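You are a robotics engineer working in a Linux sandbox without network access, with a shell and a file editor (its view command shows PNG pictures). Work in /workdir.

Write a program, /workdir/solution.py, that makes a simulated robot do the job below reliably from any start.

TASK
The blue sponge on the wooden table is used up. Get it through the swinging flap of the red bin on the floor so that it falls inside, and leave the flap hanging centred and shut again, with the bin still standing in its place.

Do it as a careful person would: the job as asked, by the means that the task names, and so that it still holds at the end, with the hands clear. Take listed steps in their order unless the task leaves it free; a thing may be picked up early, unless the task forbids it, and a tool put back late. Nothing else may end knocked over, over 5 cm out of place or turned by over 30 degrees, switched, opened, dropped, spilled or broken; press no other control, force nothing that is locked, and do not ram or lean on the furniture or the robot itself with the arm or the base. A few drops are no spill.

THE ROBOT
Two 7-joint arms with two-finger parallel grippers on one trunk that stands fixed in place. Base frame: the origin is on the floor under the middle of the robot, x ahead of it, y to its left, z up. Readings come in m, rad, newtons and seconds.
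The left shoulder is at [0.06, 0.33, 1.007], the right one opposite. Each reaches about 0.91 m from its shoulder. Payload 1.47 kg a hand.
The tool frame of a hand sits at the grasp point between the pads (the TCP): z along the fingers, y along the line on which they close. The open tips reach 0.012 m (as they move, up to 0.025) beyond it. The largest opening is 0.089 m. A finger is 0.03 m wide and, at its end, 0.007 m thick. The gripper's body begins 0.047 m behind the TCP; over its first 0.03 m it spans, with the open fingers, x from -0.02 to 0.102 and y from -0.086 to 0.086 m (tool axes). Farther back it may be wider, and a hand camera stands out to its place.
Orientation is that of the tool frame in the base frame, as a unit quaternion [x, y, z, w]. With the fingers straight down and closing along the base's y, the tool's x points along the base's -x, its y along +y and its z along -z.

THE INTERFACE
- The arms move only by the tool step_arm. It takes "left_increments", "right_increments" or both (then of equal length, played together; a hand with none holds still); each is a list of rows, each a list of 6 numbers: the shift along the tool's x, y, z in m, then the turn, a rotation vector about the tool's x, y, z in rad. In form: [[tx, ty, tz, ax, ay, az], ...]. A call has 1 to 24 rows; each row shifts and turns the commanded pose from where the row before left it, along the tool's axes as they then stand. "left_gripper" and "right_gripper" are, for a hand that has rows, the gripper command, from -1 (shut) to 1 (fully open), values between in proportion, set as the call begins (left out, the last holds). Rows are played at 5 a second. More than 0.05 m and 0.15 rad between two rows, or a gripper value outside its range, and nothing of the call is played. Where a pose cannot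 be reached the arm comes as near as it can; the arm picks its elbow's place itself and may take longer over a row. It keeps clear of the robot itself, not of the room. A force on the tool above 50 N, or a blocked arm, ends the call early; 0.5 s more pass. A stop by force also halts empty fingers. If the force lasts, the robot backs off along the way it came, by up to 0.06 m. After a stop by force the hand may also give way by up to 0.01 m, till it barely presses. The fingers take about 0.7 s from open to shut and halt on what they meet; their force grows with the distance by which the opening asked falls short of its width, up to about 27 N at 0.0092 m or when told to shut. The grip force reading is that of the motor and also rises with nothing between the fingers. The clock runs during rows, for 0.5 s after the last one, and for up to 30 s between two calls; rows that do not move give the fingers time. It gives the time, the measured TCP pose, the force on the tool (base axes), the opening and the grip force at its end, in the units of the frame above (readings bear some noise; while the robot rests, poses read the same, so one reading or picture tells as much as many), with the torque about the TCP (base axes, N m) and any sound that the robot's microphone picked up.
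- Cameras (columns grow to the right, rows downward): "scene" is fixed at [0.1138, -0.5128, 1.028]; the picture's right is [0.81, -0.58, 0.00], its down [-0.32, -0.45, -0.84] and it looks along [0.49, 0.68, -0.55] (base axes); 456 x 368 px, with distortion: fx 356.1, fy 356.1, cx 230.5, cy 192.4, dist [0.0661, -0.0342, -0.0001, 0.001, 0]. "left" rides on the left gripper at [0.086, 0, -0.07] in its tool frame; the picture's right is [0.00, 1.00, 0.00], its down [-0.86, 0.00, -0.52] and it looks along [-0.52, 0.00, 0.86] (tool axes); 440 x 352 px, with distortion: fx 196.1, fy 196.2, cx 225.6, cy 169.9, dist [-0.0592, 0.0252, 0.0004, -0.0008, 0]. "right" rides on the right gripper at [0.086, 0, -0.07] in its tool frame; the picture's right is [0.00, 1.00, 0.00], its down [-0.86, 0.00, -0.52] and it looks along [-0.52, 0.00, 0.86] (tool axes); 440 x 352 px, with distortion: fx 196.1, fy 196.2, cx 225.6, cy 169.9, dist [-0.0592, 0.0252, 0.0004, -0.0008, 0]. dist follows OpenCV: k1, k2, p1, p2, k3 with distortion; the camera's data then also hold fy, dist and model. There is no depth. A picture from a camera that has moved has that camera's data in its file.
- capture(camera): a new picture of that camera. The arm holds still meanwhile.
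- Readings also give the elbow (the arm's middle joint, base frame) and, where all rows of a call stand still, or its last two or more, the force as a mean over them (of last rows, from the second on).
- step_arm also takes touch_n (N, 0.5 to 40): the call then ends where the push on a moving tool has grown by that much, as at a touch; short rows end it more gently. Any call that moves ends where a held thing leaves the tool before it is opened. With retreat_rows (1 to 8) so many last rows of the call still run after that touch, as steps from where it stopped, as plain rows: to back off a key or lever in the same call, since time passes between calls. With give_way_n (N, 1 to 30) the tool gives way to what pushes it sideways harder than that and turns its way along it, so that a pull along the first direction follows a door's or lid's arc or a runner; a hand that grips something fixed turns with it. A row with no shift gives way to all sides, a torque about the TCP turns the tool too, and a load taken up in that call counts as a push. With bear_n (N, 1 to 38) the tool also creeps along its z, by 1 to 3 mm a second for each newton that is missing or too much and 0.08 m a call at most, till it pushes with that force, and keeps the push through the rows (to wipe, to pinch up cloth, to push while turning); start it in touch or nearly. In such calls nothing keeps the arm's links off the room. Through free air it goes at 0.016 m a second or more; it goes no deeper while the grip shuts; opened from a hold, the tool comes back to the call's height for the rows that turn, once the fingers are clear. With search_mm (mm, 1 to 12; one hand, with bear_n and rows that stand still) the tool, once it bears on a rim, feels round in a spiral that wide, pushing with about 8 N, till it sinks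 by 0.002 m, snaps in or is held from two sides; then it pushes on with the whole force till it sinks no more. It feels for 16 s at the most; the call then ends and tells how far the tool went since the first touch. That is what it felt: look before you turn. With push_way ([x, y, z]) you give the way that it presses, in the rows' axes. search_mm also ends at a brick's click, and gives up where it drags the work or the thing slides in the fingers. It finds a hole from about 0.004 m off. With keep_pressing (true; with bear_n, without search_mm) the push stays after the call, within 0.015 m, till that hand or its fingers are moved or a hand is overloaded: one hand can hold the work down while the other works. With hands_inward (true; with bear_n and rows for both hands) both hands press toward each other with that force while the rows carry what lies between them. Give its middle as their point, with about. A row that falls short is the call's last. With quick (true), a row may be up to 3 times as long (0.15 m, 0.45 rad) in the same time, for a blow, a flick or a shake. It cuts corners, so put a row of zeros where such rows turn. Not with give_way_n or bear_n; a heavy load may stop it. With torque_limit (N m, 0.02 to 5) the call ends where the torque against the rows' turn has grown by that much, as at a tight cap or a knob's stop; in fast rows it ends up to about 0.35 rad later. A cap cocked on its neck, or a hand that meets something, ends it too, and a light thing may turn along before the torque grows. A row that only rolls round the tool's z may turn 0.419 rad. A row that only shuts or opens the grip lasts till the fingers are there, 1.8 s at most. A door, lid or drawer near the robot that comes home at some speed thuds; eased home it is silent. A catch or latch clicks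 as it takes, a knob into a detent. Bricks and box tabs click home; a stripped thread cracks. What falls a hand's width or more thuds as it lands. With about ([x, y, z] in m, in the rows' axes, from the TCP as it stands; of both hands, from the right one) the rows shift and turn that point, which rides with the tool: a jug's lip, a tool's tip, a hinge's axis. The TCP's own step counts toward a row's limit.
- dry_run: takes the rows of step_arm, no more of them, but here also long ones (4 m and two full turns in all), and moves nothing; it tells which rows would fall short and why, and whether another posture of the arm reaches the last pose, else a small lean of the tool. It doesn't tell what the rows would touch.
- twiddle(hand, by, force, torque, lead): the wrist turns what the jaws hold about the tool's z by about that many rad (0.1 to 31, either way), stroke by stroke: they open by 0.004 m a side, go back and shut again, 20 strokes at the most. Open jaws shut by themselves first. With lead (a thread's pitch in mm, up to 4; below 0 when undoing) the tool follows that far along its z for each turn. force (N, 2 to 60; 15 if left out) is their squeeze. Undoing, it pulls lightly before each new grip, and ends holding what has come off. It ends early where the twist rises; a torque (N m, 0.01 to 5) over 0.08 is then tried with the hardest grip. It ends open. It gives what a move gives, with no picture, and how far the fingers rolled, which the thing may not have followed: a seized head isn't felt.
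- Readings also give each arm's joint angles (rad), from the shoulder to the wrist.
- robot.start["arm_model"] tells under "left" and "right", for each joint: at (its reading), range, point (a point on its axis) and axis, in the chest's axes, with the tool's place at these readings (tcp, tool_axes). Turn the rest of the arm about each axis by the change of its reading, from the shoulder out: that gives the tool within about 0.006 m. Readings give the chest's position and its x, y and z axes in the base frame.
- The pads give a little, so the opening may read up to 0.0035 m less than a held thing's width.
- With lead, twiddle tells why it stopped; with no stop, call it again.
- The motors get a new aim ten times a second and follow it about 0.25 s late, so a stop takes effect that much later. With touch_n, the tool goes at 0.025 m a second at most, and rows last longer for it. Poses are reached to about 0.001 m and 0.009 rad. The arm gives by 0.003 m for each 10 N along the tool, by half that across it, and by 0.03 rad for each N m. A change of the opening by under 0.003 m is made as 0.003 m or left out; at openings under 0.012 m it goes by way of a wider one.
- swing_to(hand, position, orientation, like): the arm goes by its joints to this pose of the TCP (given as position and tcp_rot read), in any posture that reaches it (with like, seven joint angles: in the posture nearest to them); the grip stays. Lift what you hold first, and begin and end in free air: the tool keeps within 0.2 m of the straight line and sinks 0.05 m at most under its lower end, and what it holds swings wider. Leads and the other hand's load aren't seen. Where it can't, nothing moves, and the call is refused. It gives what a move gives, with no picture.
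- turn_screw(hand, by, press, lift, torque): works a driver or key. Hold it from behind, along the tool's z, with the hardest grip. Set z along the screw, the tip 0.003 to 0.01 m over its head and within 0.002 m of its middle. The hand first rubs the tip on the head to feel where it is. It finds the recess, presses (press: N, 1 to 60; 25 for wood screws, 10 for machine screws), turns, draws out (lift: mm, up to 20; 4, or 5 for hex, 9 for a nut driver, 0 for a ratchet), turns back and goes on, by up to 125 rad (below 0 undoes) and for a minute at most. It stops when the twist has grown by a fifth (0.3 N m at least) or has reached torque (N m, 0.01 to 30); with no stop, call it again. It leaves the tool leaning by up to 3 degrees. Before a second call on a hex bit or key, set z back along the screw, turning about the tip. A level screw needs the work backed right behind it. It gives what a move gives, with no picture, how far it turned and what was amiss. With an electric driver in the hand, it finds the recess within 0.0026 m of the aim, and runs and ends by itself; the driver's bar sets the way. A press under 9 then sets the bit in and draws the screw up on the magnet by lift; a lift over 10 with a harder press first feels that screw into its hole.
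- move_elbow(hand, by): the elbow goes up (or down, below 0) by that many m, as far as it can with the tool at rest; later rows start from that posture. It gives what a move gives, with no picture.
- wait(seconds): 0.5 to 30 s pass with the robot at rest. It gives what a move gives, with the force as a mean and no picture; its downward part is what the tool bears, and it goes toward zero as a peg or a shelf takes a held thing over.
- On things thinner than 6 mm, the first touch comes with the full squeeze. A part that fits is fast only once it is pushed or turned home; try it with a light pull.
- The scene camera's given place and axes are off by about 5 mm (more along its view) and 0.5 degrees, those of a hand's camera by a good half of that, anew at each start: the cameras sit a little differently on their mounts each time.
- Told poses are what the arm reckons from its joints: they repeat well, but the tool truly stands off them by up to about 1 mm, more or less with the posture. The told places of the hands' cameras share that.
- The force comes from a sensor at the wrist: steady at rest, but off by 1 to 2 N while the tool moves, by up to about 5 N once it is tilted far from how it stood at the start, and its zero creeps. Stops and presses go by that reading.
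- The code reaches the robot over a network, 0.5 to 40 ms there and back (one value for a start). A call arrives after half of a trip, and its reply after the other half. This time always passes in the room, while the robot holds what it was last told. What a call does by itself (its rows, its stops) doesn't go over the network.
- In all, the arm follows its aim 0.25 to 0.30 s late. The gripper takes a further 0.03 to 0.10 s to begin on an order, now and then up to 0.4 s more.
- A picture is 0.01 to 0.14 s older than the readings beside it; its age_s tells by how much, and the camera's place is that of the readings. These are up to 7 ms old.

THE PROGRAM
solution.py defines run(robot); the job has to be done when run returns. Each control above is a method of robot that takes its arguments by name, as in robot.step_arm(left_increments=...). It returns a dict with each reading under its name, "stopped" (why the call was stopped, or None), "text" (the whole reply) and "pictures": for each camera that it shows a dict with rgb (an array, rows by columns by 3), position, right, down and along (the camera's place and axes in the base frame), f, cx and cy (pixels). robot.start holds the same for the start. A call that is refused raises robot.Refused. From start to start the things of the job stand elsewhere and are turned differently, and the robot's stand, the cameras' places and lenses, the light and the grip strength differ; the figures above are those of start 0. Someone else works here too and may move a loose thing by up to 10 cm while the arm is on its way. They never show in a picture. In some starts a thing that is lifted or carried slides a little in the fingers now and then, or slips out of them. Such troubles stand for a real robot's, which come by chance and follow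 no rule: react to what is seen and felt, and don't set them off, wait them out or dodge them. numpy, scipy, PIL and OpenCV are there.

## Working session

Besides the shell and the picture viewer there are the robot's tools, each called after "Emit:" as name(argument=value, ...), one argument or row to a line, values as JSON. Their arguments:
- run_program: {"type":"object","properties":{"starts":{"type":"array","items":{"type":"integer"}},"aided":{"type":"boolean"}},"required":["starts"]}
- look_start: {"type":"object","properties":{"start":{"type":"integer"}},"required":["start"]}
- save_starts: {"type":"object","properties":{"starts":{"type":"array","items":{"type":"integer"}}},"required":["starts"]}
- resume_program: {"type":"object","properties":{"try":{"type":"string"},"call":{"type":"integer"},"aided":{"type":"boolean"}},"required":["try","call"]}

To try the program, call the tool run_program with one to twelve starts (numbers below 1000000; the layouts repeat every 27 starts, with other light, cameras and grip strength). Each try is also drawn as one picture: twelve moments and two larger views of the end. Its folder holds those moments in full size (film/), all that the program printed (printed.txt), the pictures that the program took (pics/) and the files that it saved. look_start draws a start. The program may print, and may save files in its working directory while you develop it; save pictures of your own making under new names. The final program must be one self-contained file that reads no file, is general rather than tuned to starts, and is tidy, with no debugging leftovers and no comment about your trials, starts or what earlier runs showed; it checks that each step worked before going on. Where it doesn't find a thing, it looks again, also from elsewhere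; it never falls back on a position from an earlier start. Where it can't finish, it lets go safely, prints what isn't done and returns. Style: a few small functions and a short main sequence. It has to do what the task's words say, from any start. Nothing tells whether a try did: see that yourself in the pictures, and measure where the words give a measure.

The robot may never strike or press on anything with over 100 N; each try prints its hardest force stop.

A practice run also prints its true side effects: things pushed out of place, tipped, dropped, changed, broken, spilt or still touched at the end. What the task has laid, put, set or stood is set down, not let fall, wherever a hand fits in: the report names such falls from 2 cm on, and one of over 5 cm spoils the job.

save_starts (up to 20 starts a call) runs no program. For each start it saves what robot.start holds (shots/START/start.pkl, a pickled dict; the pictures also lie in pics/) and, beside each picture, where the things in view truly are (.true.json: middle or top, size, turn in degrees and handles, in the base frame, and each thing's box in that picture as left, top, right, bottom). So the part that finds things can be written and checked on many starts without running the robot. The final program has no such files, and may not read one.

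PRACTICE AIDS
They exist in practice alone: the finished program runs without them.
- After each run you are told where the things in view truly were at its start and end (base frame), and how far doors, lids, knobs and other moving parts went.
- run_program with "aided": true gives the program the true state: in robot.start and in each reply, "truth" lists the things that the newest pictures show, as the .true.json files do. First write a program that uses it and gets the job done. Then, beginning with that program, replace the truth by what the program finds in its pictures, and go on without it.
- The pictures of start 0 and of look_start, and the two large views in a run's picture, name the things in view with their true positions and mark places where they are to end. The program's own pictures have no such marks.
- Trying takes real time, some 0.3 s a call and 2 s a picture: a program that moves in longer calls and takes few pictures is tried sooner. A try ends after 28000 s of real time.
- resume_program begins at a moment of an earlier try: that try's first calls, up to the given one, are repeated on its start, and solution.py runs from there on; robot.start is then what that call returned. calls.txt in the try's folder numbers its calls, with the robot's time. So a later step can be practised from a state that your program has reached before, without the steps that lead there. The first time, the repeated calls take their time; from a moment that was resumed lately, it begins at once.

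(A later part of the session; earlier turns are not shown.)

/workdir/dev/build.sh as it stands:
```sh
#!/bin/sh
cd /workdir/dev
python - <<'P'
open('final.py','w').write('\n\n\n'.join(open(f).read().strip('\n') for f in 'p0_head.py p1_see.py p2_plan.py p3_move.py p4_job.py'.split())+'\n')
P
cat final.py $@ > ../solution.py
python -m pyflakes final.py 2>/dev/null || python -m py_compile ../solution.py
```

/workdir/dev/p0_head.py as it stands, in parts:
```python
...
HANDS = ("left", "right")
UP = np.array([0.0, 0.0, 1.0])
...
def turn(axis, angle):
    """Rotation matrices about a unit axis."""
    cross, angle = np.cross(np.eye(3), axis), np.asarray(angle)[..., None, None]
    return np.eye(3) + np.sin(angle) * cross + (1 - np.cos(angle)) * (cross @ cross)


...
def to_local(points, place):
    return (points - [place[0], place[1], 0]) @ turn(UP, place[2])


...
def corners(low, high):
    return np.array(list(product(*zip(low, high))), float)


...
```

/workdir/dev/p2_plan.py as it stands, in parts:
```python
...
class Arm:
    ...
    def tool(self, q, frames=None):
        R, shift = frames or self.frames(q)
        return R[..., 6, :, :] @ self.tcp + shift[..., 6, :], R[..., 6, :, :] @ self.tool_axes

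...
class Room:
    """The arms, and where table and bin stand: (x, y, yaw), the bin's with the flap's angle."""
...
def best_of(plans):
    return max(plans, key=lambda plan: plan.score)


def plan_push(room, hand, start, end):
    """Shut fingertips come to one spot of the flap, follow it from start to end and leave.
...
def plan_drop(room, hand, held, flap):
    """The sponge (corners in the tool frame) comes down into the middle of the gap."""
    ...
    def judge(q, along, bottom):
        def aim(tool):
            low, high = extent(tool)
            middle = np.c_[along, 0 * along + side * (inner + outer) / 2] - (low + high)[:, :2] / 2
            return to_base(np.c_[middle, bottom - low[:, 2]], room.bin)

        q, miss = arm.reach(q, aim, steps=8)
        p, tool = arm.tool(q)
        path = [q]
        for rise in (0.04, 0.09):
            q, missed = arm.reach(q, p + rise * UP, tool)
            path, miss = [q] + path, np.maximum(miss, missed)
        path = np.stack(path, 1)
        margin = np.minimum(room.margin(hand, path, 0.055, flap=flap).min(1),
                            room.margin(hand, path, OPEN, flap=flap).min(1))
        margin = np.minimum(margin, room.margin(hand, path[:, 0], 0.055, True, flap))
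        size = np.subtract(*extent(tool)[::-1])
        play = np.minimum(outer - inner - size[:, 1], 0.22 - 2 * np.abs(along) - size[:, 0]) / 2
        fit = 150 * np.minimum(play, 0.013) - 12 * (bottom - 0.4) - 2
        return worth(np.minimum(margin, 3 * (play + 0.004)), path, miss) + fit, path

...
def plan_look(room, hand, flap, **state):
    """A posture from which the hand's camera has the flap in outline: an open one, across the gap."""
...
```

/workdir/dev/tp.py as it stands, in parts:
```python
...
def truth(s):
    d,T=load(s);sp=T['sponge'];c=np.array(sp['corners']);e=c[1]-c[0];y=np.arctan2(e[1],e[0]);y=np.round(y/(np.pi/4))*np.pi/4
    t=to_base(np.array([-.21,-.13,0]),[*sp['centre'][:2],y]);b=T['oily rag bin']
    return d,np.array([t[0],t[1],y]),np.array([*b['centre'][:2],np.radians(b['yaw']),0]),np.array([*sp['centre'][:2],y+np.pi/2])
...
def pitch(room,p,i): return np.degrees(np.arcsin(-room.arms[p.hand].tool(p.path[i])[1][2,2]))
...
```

View /workdir/dev/v.png

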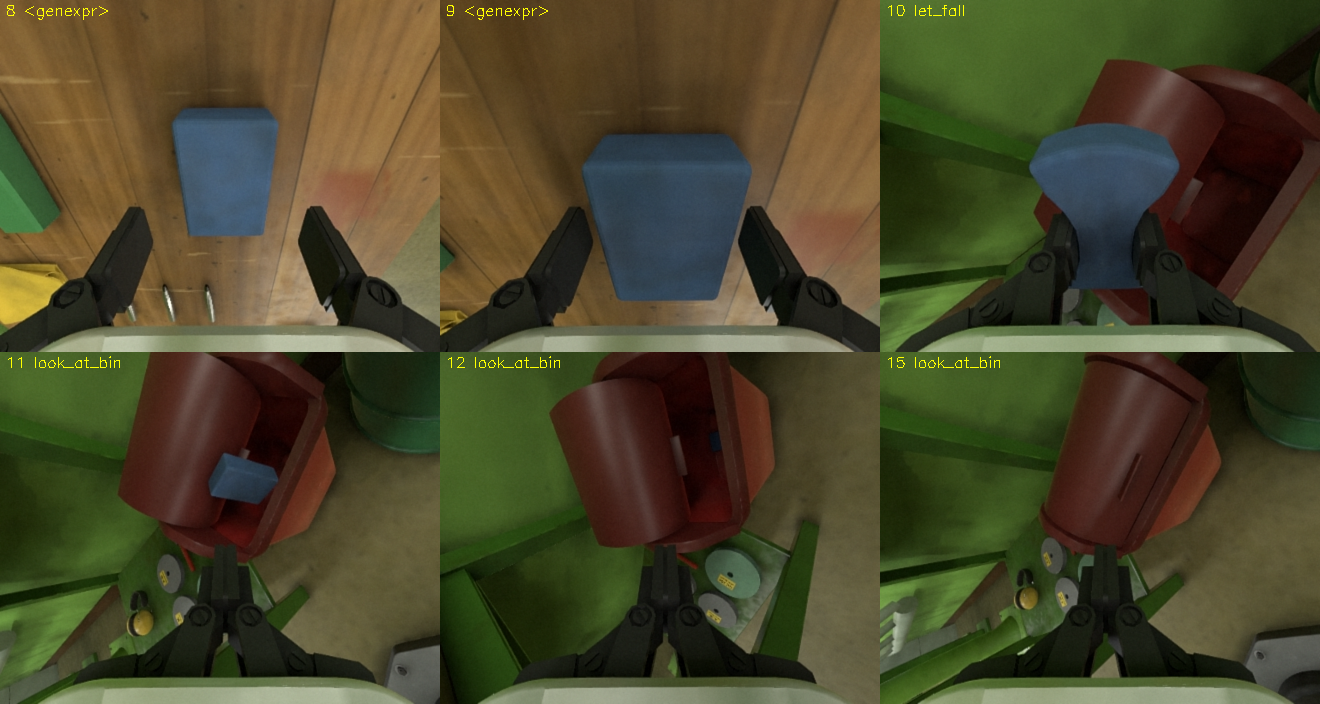

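```bash
cd /workdir/dev; cat ../runs/022_start27026/calls.txt | cut -c1-200 | sed -n 30,70p; cat > /tmp/n.py <<'E'
import sys;sys.path.insert(0,'/workdir/dev')
from tp import *
held=corners([-.0485,-.031,-.008],[.0485,.031,.027])
def one(s):
    d,t,b,sp=truth(s);room=Room(d,t,b);o=''
    h='right' if s==20 else 'left'
    wide,_=None,None
    for a in (1,-1):
        g=plan_drop(room,h,held,a*np.radians(59))
        p,R=room.arms[h].tool(g.path[-1]);L=to_local(held@R.T+p,b);Rl=turn(UP,-b[2])@R
        o+='%2d %2d %6.1f pitch %2.0f lo %s size %s long %s close %s\n'%(s,a,g.score,pitch(room,g,-1),L.min(0),np.ptp(L,axis=0),Rl[:,0].round(2),Rl[:,1].round(2))
    return o[:-1]
from multiprocessing import Pool
with Pool(2) as P:
    for o in P.imap(one,range(27)): print(o,flush=True)
E
python /tmp/n.py
```

```text
30 67.1 s swing_to
31 68.7 s swing_to
32 74.0 s step_arm
33 75.4 s step_arm
34 77.4 s step_arm
35 78.5 s wait
36 80.0 s step_arm
37 82.0 s swing_to
38 83.3 s swing_to
39 84.7 s swing_to
40 85.7 s wait
41 85.7 s capture
42 90.6 s swing_to
43 91.9 s swing_to
44 93.9 s swing_to
45 96.9 s step_arm
46 97.9 s wait
47 97.9 s capture
48 101.4 s step_arm
49 102.4 s wait
50 102.4 s capture
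51 105.1 s step_arm
52 106.1 s wait
53 106.2 s capture
54 108.7 s step_arm
55 110.9 s step_arm
56 114.6 s swing_to
57 116.2 s swing_to
58 117.7 s swing_to
59 119.1 s swing_to
60 120.5 s swing_to
61 122.0 s swing_to
62 123.0 s wait
63 123.0 s capture
64 127.2 s step_arm
65 129.2 s step_arm
66 130.7 s step_arm
67 132.9 s step_arm
68 134.7 s swing_to
69 135.9 s swing_to
70 136.9 s wait
 0  1   -4.5 pitch 69 lo [-0.037 -0.098  0.477] size [0.104 0.065 0.071] long [-0.94  0.    0.35] close [-0.02  1.   -0.07]
 0 -1   -4.4 pitch 70 lo [-0.023  0.034  0.472] size [0.104 0.064 0.069] long [ 0.94  0.   -0.34] close [ 0.02 -1.    0.06]
 1  1   -4.3 pitch 34 lo [-0.048 -0.098  0.463] size [0.107 0.064 0.085] long [-0.99 -0.    0.15] close [0.12 0.57 0.81]
 1 -1   -8.0 pitch 23 lo [-0.096  0.03   0.5  ] size [0.091 0.072 0.117] long [0.29 0.41 0.87] close [ 0.95 -0.01 -0.31]
 2  1   -4.4 pitch 54 lo [-0.069 -0.098  0.463] size [0.1   0.064 0.088] long [ 0.81 -0.01  0.59] close [ 0.01 -1.   -0.04]
 2 -1   -5.6 pitch 37 lo [-0.098  0.032  0.5  ] size [0.118 0.068 0.108] long [0.87 0.   0.5 ] close [ 0.36 -0.7  -0.62]
 3  1   -4.4 pitch 63 lo [-0.027 -0.097  0.473] size [0.102 0.063 0.076] long [-0.89  0.01 -0.45] close [0.   1.   0.01]
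 3 -1   -4.4 pitch 63 lo [-0.055  0.034  0.475] size [0.104 0.064 0.076] long [-0.89 -0.01 -0.45] close [-0.02  1.    0.01]
 4  1   -4.4 pitch 69 lo [-0.052 -0.098  0.476] size [0.104 0.064 0.07 ] long [-0.94 -0.01  0.35] close [0.01 1.   0.05]
 4 -1   -4.4 pitch 67 lo [-0.072  0.034  0.472] size [0.104 0.064 0.072] long [ 0.92 -0.01 -0.38] close [ 0.01 -1.    0.05]
 5  1   -4.4 pitch 76 lo [-0.042 -0.098  0.479] size [0.103 0.064 0.06 ] long [-0.97  0.    0.24] close [0.01 1.   0.04]
 5 -1   -4.5 pitch 76 lo [-0.055  0.034  0.481] size [0.103 0.063 0.058] long [ 0.97 -0.01 -0.24] close [-0.01 -1.   -0.01]
 6  1   -4.1 pitch 40 lo [-0.01  -0.099  0.428] size [0.108 0.067 0.087] long [-0.98  0.    0.19] close [0.14 0.65 0.75]
 6 -1   -5.3 pitch 55 lo [-0.091  0.03   0.483] size [0.112 0.071 0.091] long [ 0.94 -0.    0.35] close [ 0.17 -0.88 -0.45]
 7  1   -4.3 pitch 57 lo [-0.092 -0.098  0.467] size [0.101 0.064 0.085] long [-0.84  0.01 -0.54] close [-0.02  1.    0.04]
 7 -1   -4.5 pitch 62 lo [-0.083  0.034  0.482] size [0.104 0.064 0.08 ] long [-0.88 -0.   -0.47] close [-0.03  1.    0.06]
 8  1   -4.5 pitch 67 lo [-0.049 -0.098  0.479] size [0.104 0.064 0.072] long [-0.92 -0.    0.38] close [0.02 1.   0.05]
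 8 -1   -4.7 pitch 53 lo [-0.011  0.033  0.477] size [0.103 0.066 0.091] long [ 0.81  0.   -0.59] close [-0.07 -0.99 -0.1 ]
 9  1   -4.6 pitch 69 lo [-0.026 -0.099  0.471] size [0.106 0.067 0.074] long [ 0.94 -0.   -0.33] close [-0.06 -0.99 -0.15]
 9 -1   -6.0 pitch 45 lo [-0.023  0.031  0.5  ] size [0.116 0.071 0.104] long [ 0.87 -0.   -0.48] close [-0.29 -0.81 -0.52]
10  1   -4.4 pitch 69 lo [-0.079 -0.098  0.477] size [0.103 0.064 0.069] long [-0.94 -0.01 -0.35] close [ 0.    1.   -0.04]
10 -1   -4.3 pitch 47 lo [-0.017  0.034  0.466] size [0.096 0.063 0.093] long [-0.73  0.   -0.68] close [ 0.03  1.   -0.03]
11  1   -4.4 pitch 66 lo [-0.066 -0.098  0.471] size [0.104 0.064 0.074] long [ 0.91 -0.01 -0.41] close [-0.02 -1.   -0.04]
11 -1   -4.6 pitch 73 lo [-0.071  0.033  0.488] size [0.105 0.065 0.065] long [ 0.96 -0.01 -0.27] close [-0.03 -1.   -0.08]
12  1   -4.4 pitch 75 lo [-0.07  -0.098  0.476] size [0.103 0.064 0.061] long [-0.97 -0.   -0.25] close [-0.01  1.    0.05]
12 -1   -4.3 pitch 57 lo [-0.016  0.034  0.468] size [0.101 0.064 0.084] long [-0.84 -0.01 -0.54] close [ 0.    1.   -0.03]
13  1   -4.3 pitch 61 lo [-0.023 -0.098  0.467] size [0.104 0.064 0.081] long [-0.88  0.   -0.48] close [-0.03  1.    0.06]
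13 -1   -4.7 pitch 81 lo [-0.003  0.033  0.489] size [0.101 0.066 0.051] long [ 0.99 -0.    0.1 ] close [ 0.01 -0.99 -0.11]
14  1   -5.1 pitch 61 lo [-0.056 -0.101  0.49 ] size [0.109 0.071 0.082] long [-0.96 -0.    0.27] close [-0.11  0.9  -0.41]
14 -1   -4.5 pitch 76 lo [-0.028  0.034  0.48 ] size [0.103 0.064 0.06 ] long [-0.97 -0.   -0.22] close [ 0.02  1.   -0.07]
15  1   -4.4 pitch 78 lo [-0.044 -0.098  0.476] size [0.103 0.064 0.058] long [ 0.98  0.   -0.2 ] close [-0.01 -1.   -0.07]
15 -1   -4.5 pitch 74 lo [-0.079  0.034  0.481] size [0.103 0.063 0.06 ] long [ 0.96 -0.01 -0.27] close [-0.01 -1.    0.  ]
16  1   -4.4 pitch 77 lo [-0.02  -0.098  0.476] size [0.103 0.064 0.059] long [-0.97  0.   -0.22] close [-0.01  1.    0.06]
16 -1   -4.7 pitch 84 lo [-0.084  0.034  0.478] size [0.101 0.064 0.045] long [-0.99  0.02 -0.1 ] close [0.02 1.   0.01]
17  1   -4.7 pitch 57 lo [-0.096 -0.098  0.476] size [0.102 0.064 0.085] long [ 0.84 -0.    0.55] close [-0.03 -1.    0.05]
17 -1   -6.0 pitch 24 lo [-0.091  0.03   0.5  ] size [0.106 0.071 0.117] long [ 0.51 -0.01  0.86] close [ 0.53 -0.79 -0.32]
18  1   -4.4 pitch 68 lo [-0.048 -0.098  0.472] size [0.105 0.064 0.072] long [-0.93  0.01  0.38] close [0.02 1.   0.05]
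18 -1   -4.3 pitch 53 lo [-0.059  0.035  0.47 ] size [0.099 0.062 0.086] long [ 0.8  0.  -0.6] close [ 0. -1. -0.]
19  1   -4.4 pitch 51 lo [-0.012 -0.098  0.472] size [0.099 0.064 0.09 ] long [ 0.78  0.01 -0.62] close [-0.02 -1.   -0.03]
19 -1   -5.6 pitch 48 lo [-0.014  0.03   0.5  ] size [0.113 0.071 0.103] long [ 0.82  0.   -0.57] close [-0.24 -0.9  -0.35]
20  1   -4.5 pitch 71 lo [-0.035 -0.099  0.465] size [0.106 0.067 0.071] long [ 0.96 -0.   -0.3 ] close [-0.05 -0.99 -0.15]
20 -1   -4.5 pitch 81 lo [-0.08   0.034  0.478] size [0.101 0.065 0.052] long [ 0.99 -0.   -0.13] close [ 0.   -1.    0.07]
21  1   -4.3 pitch 60 lo [-0.017 -0.098  0.47 ] size [0.102 0.064 0.08 ] long [-0.87  0.01 -0.49] close [-0.01  1.    0.03]
21 -1   -4.4 pitch 73 lo [-0.078  0.034  0.479] size [0.104 0.064 0.062] long [-0.96 -0.02 -0.29] close [-0.02  1.   -0.01]
22  1   -4.4 pitch 75 lo [-0.068 -0.098  0.475] size [0.104 0.064 0.062] long [0.97 0.   0.26] close [ 0.02 -1.   -0.05]
22 -1   -4.4 pitch 56 lo [-0.065  0.034  0.471] size [0.101 0.063 0.085] long [0.83 0.01 0.56] close [ 0.02 -1.   -0.02]
23  1   -4.4 pitch 54 lo [-0.096 -0.098  0.475] size [0.101 0.064 0.087] long [-0.81  0.01 -0.58] close [ 0.03  1.   -0.04]
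23 -1   -4.4 pitch 68 lo [-0.047  0.034  0.474] size [0.103 0.064 0.07 ] long [-0.93 -0.01 -0.37] close [-0.    1.   -0.02]
24  1   -4.4 pitch 64 lo [-0.061 -0.098  0.471] size [0.103 0.064 0.076] long [-0.9   0.01 -0.44] close [0.   1.   0.03]
24 -1   -4.4 pitch 64 lo [-0.059  0.034  0.475] size [0.104 0.064 0.077] long [-0.9   0.   -0.43] close [-0.03  1.    0.05]
25  1   -5.8 pitch 46 lo [-0.099 -0.101  0.5  ] size [0.109 0.07  0.104] long [-0.77  0.   -0.64] close [ 0.22  0.94 -0.26]
25 -1   -4.6 pitch 43 lo [-0.078  0.034  0.488] size [0.092 0.064 0.096] long [-0.68  0.01 -0.73] close [-0.01  1.    0.02]
26  1   -4.5 pitch 30 lo [-0.091 -0.098  0.483] size [0.119 0.065 0.109] long [-0.87  0.   -0.49] close [-0.4   0.58  0.71]
26 -1   -5.8 pitch 19 lo [-0.089  0.034  0.5  ] size [0.113 0.064 0.12 ] long [0.57 0.   0.82] close [ 0.68 -0.56 -0.47]
```

```bash
cd /workdir/dev; grep -l LODGED ../runs/*/printed.txt; cat > /tmp/n2.py <<'E'
import sys;sys.path.insert(0,'/workdir/dev')
from tp import *
held=corners([-.0485,-.031,-.008],[.0485,.031,.027])
def one(s):
    d,t,b,sp=truth(s);room=Room(d,t,b);o=''
    h='right' if s==20 else 'left'
    for a in (1,-1):
        A=a*np.radians(58)
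        g=plan_drop(room,h,held,A)
        op=best_of(plan_push(room,k,0,A) for k in HANDS);sh=best_of(plan_push(room,k,A,0) for k in HANDS);lk=plan_look(room,op.hand,A)
        p,R=room.arms[h].tool(g.path[-1]);L=to_local(held@R.T+p,b);Rl=turn(UP,-b[2])@R
        o+='%2d %2d sum %5.1f open %5.1f shut %5.1f look %5.1f drop %6.1f pitch %2.0f z %.3f w %.3f long %s close %s\n'%(s,a,op.score+sh.score+lk.score+g.score,op.score,sh.score,lk.score,g.score,pitch(room,g,-1),L.min(0)[2],np.ptp(L,axis=0)[1],Rl[:,0].round(2),Rl[:,1].round(2))
    return o[:-1]
from multiprocessing import Pool
with Pool(2) as P:
    for o in P.imap(one,eval(sys.argv[1])): print(o,flush=True)
E
python /tmp/n2.py "[1,2,6,8,9,14,17,19,25,26]"; for r in ../runs/0{10,11,15,16,22}_*; do s=${r##*start}; echo "$((s%27)) $s $(grep -m1 push $r/printed.txt)"; done | sort -n | awk '$1==1||$1==2||$1==6||$1==9||$1==17||$1==19||$1==25||$1==26'
```

```text
../runs/017_start60/printed.txt
../runs/020_start60/printed.txt
../runs/021_start57/printed.txt
../runs/022_start27026/printed.txt
 1  1 sum -19.0 open  -5.1 shut  -6.2 look  -3.5 drop   -4.3 pitch 31 z 0.470 w 0.063 long [-0.97 -0.    0.25] close [0.21 0.54 0.82]
 1 -1 sum -188.3 open -114.3 shut  -3.6 look  -5.8 drop  -64.7 pitch 20 z 0.498 w 0.072 long [0.58 0.27 0.76] close [ 0.81 -0.19 -0.55]
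 2  1 sum -16.7 open  -4.3 shut  -4.6 look  -3.5 drop   -4.4 pitch 58 z 0.469 w 0.063 long [ 0.85 -0.    0.53] close [ 0.02 -1.   -0.03]
 2 -1 sum -21.1 open  -6.9 shut  -3.4 look  -5.3 drop   -5.5 pitch 26 z 0.500 w 0.067 long [ 0.68 -0.    0.73] close [ 0.56 -0.64 -0.52]
 6  1 sum -14.6 open  -3.6 shut  -3.5 look  -3.5 drop   -4.0 pitch 28 z 0.438 w 0.063 long [ 0.88 -0.   -0.47] close [-0.4  -0.53 -0.75]
 6 -1 sum -17.9 open  -4.8 shut  -3.4 look  -4.4 drop   -5.3 pitch 55 z 0.494 w 0.071 long [ 0.94 -0.    0.34] close [ 0.17 -0.87 -0.46]
 8  1 sum -16.3 open  -4.2 shut  -3.4 look  -4.2 drop   -4.3 pitch 58 z 0.471 w 0.063 long [ 0.85 -0.   -0.53] close [ 0.01 -1.    0.02]
 8 -1 sum -15.9 open  -4.1 shut  -3.4 look  -3.6 drop   -4.8 pitch 52 z 0.483 w 0.067 long [ 0.8  0.  -0.6] close [-0.09 -0.99 -0.13]
 9  1 sum -15.9 open  -4.0 shut  -3.7 look  -3.6 drop   -4.5 pitch 56 z 0.463 w 0.066 long [ 0.84  0.   -0.54] close [-0.08 -0.99 -0.12]
 9 -1 sum -19.4 open  -5.5 shut  -3.4 look  -4.4 drop   -6.1 pitch 45 z 0.500 w 0.071 long [ 0.88 -0.   -0.48] close [-0.28 -0.81 -0.52]
14  1 sum -16.8 open  -4.3 shut  -3.4 look  -3.9 drop   -5.2 pitch 61 z 0.494 w 0.071 long [-0.99 -0.    0.11] close [-0.05  0.88 -0.47]
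14 -1 sum -14.9 open  -3.5 shut  -3.4 look  -3.5 drop   -4.4 pitch 72 z 0.478 w 0.064 long [-0.95  0.01  0.31] close [ 0.    1.   -0.02]
17  1 sum -18.2 open  -5.0 shut  -4.9 look  -3.4 drop   -4.9 pitch 57 z 0.494 w 0.063 long [ 0.84 -0.    0.55] close [-0.01 -1.    0.01]
17 -1 sum -23.9 open  -7.1 shut  -3.6 look  -5.8 drop   -7.3 pitch 26 z 0.500 w 0.082 long [-0.6   0.12 -0.79] close [-0.4   0.81  0.43]
19  1 sum -16.9 open  -4.5 shut  -3.5 look  -4.3 drop   -4.5 pitch 47 z 0.487 w 0.063 long [ 0.74  0.   -0.68] close [-0.02 -1.   -0.02]
19 -1 sum -17.6 open  -4.8 shut  -3.4 look  -3.7 drop   -5.6 pitch 51 z 0.500 w 0.071 long [ 0.86  0.   -0.51] close [-0.22 -0.91 -0.37]
25  1 sum -17.2 open  -4.5 shut  -3.4 look  -3.4 drop   -5.8 pitch 46 z 0.499 w 0.071 long [-0.78 -0.   -0.62] close [ 0.24  0.92 -0.3 ]
25 -1 sum -16.0 open  -4.5 shut  -3.5 look  -3.6 drop   -4.4 pitch 44 z 0.478 w 0.063 long [-0.7   0.01 -0.71] close [0.01 1.   0.01]
26  1 sum -18.2 open  -4.7 shut  -5.4 look  -3.5 drop   -4.6 pitch 30 z 0.492 w 0.064 long [-0.88 -0.   -0.47] close [-0.39  0.56  0.73]
26 -1 sum -79.6 open -64.2 shut  -3.5 look  -5.8 drop   -6.2 pitch 18 z 0.500 w 0.065 long [ 0.56 -0.01  0.83] close [ 0.68 -0.56 -0.47]
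1 1 push right -5.0
1 27001 [5]   push right -5.1 aim -58.0
1 28 flap 0.0 push right -5.0
1 540001 [5]   push right -4.9 aim -58.0
2 110 [5]   push left -4.4 aim -58.0
2 2 push left -4.3
6 114 [5]   push right -3.7 aim -58.0
6 33 flap 0.0 push right -3.7
9 117 [5]   push right -4.1 aim -58.0
9 36 flap 0.0 push right -4.2
17 125 [5]   push left -4.9 aim -58.0
17 17 push left -4.9
17 27017 [5]   push left -4.8 aim -58.0
19 127 [5]   push left -4.5 aim -58.0
19 540019 [5]   push left -4.6 aim -58.0
25 133 [5]   push left -4.4 aim -58.0
25 25 push left -4.4
25 27025 [5]   push left -4.4 aim -58.0
26 26 push left -4.8
26 27026 [5]   push left -4.5 aim -58.0
26 540026 [5]   push left -4.6 aim -58.0
```

```bash
cd /workdir/dev; cp p2_plan.py /tmp/p2_b.py; python - <<'E'
s=open('p2_plan.py').read()
s=s.replace("""        fit = 150 * np.minimum(play, 0.013) - 12 * (bottom - 0.4) - 2
""","""        tumble = (bottom - 0.385) * (12 + 20 * np.abs(tool[:, 2, 1]))  # it rolls off a finger beneath it
        fit = 150 * np.minimum(play, 0.013) - tumble - 2
""")
open('p2_plan.py','w').write(s)
E
python /tmp/n2.py "[1,1,2,6,9,14,17,19,25,26,26,26]"
```

```text
 1  1 sum -19.5 open  -5.1 shut  -6.2 look  -3.5 drop   -4.8 pitch 19 z 0.427 w 0.065 long [ 0.07 -0.33 -0.94] close [-1.   -0.   -0.07]
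 1 -1 sum -132.9 open -114.3 shut  -3.6 look  -5.8 drop   -9.3 pitch 24 z 0.498 w 0.078 long [0.45 0.4  0.8 ] close [ 0.89 -0.11 -0.44]
 1  1 sum -19.5 open  -5.1 shut  -6.2 look  -3.5 drop   -4.8 pitch 19 z 0.427 w 0.065 long [ 0.07 -0.33 -0.94] close [-1.   -0.   -0.07]
 1 -1 sum -132.9 open -114.3 shut  -3.6 look  -5.8 drop   -9.3 pitch 24 z 0.498 w 0.078 long [0.45 0.4  0.8 ] close [ 0.89 -0.11 -0.44]
 2  1 sum -16.9 open  -4.3 shut  -4.6 look  -3.4 drop   -4.6 pitch 61 z 0.473 w 0.063 long [-0.88 -0.   -0.48] close [-0.01  1.    0.02]
 2 -1 sum -22.5 open  -6.9 shut  -3.4 look  -5.3 drop   -6.9 pitch 54 z 0.500 w 0.071 long [ 0.88 -0.01  0.48] close [ 0.18 -0.93 -0.33]
 6  1 sum -15.3 open  -3.6 shut  -3.5 look  -3.5 drop   -4.7 pitch 75 z 0.482 w 0.063 long [0.97 0.01 0.26] close [ 0.01 -1.    0.  ]
 6 -1 sum -19.1 open  -4.8 shut  -3.4 look  -4.4 drop   -6.5 pitch 53 z 0.492 w 0.072 long [0.9  0.01 0.43] close [ 0.2  -0.89 -0.41]
 9  1 sum -16.4 open  -4.0 shut  -3.7 look  -3.6 drop   -5.0 pitch 57 z 0.484 w 0.065 long [ 0.85 -0.   -0.53] close [-0.05 -1.   -0.08]
 9 -1 sum -20.6 open  -5.5 shut  -3.4 look  -4.4 drop   -7.3 pitch 43 z 0.495 w 0.071 long [ 0.81 -0.   -0.58] close [-0.32 -0.83 -0.45]
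14  1 sum -17.7 open  -4.3 shut  -3.4 look  -3.9 drop   -6.1 pitch 63 z 0.483 w 0.071 long [-0.97 -0.01 -0.25] close [ 0.09  0.92 -0.37]
14 -1 sum -15.1 open  -3.5 shut  -3.4 look  -3.5 drop   -4.7 pitch 76 z 0.478 w 0.063 long [-0.97 -0.    0.24] close [-0.01  1.   -0.02]
17  1 sum -18.3 open  -5.0 shut  -4.9 look  -3.4 drop   -4.9 pitch 57 z 0.483 w 0.063 long [ 0.84 -0.01  0.54] close [-0.01 -1.   -0.  ]
17 -1 sum -24.5 open  -7.1 shut  -3.6 look  -5.8 drop   -8.0 pitch 29 z 0.499 w 0.072 long [-0.59  0.01 -0.81] close [-0.45  0.82  0.34]
19  1 sum -17.1 open  -4.5 shut  -3.5 look  -4.3 drop   -4.7 pitch 51 z 0.482 w 0.063 long [ 0.78 -0.   -0.62] close [-0.02 -1.   -0.03]
19 -1 sum -18.5 open  -4.8 shut  -3.4 look  -3.7 drop   -6.5 pitch 51 z 0.499 w 0.071 long [ 0.83 -0.   -0.56] close [-0.2  -0.94 -0.29]
25  1 sum -18.0 open  -4.5 shut  -3.4 look  -3.4 drop   -6.6 pitch 45 z 0.500 w 0.071 long [-0.73  0.01 -0.68] close [ 0.2   0.96 -0.2 ]
25 -1 sum -16.2 open  -4.5 shut  -3.5 look  -3.6 drop   -4.6 pitch 50 z 0.470 w 0.063 long [-0.77 -0.01 -0.64] close [-0.01  1.   -0.  ]
26  1 sum -18.7 open  -4.7 shut  -5.4 look  -3.5 drop   -5.1 pitch 63 z 0.457 w 0.066 long [ 0.9  -0.    0.44] close [ 0.06 -0.99 -0.12]
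26 -1 sum -80.5 open -64.2 shut  -3.5 look  -5.8 drop   -7.0 pitch 21 z 0.500 w 0.065 long [0.62 0.01 0.78] close [ 0.64 -0.58 -0.5 ]
26  1 sum -18.7 open  -4.6 shut  -5.4 look  -3.5 drop   -5.1 pitch 63 z 0.456 w 0.067 long [ 0.91 -0.    0.42] close [ 0.07 -0.98 -0.16]
26 -1 sum -82.3 open -65.7 shut  -3.5 look  -5.9 drop   -7.2 pitch 22 z 0.499 w 0.066 long [0.63 0.03 0.78] close [ 0.66 -0.56 -0.51]
26  1 sum -18.7 open  -4.6 shut  -5.4 look  -3.5 drop   -5.1 pitch 63 z 0.456 w 0.067 long [ 0.91 -0.    0.42] close [ 0.07 -0.98 -0.16]
26 -1 sum -82.3 open -65.7 shut  -3.5 look  -5.9 drop   -7.2 pitch 22 z 0.499 w 0.066 long [0.63 0.03 0.78] close [ 0.66 -0.56 -0.51]
```

```bash
cd /workdir/dev; ./build.sh p9_debug.py; python -c "print([(n,n%27) for n in (27020,2720,5420,8120,27026,2726,5426,2701,5401,8101,2706,2717)])"
```

```text
[(27020, 20), (2720, 20), (5420, 20), (8120, 20), (27026, 26), (2726, 26), (5426, 26), (2701, 1), (5401, 1), (8101, 1), (2706, 6), (2717, 17)]
```

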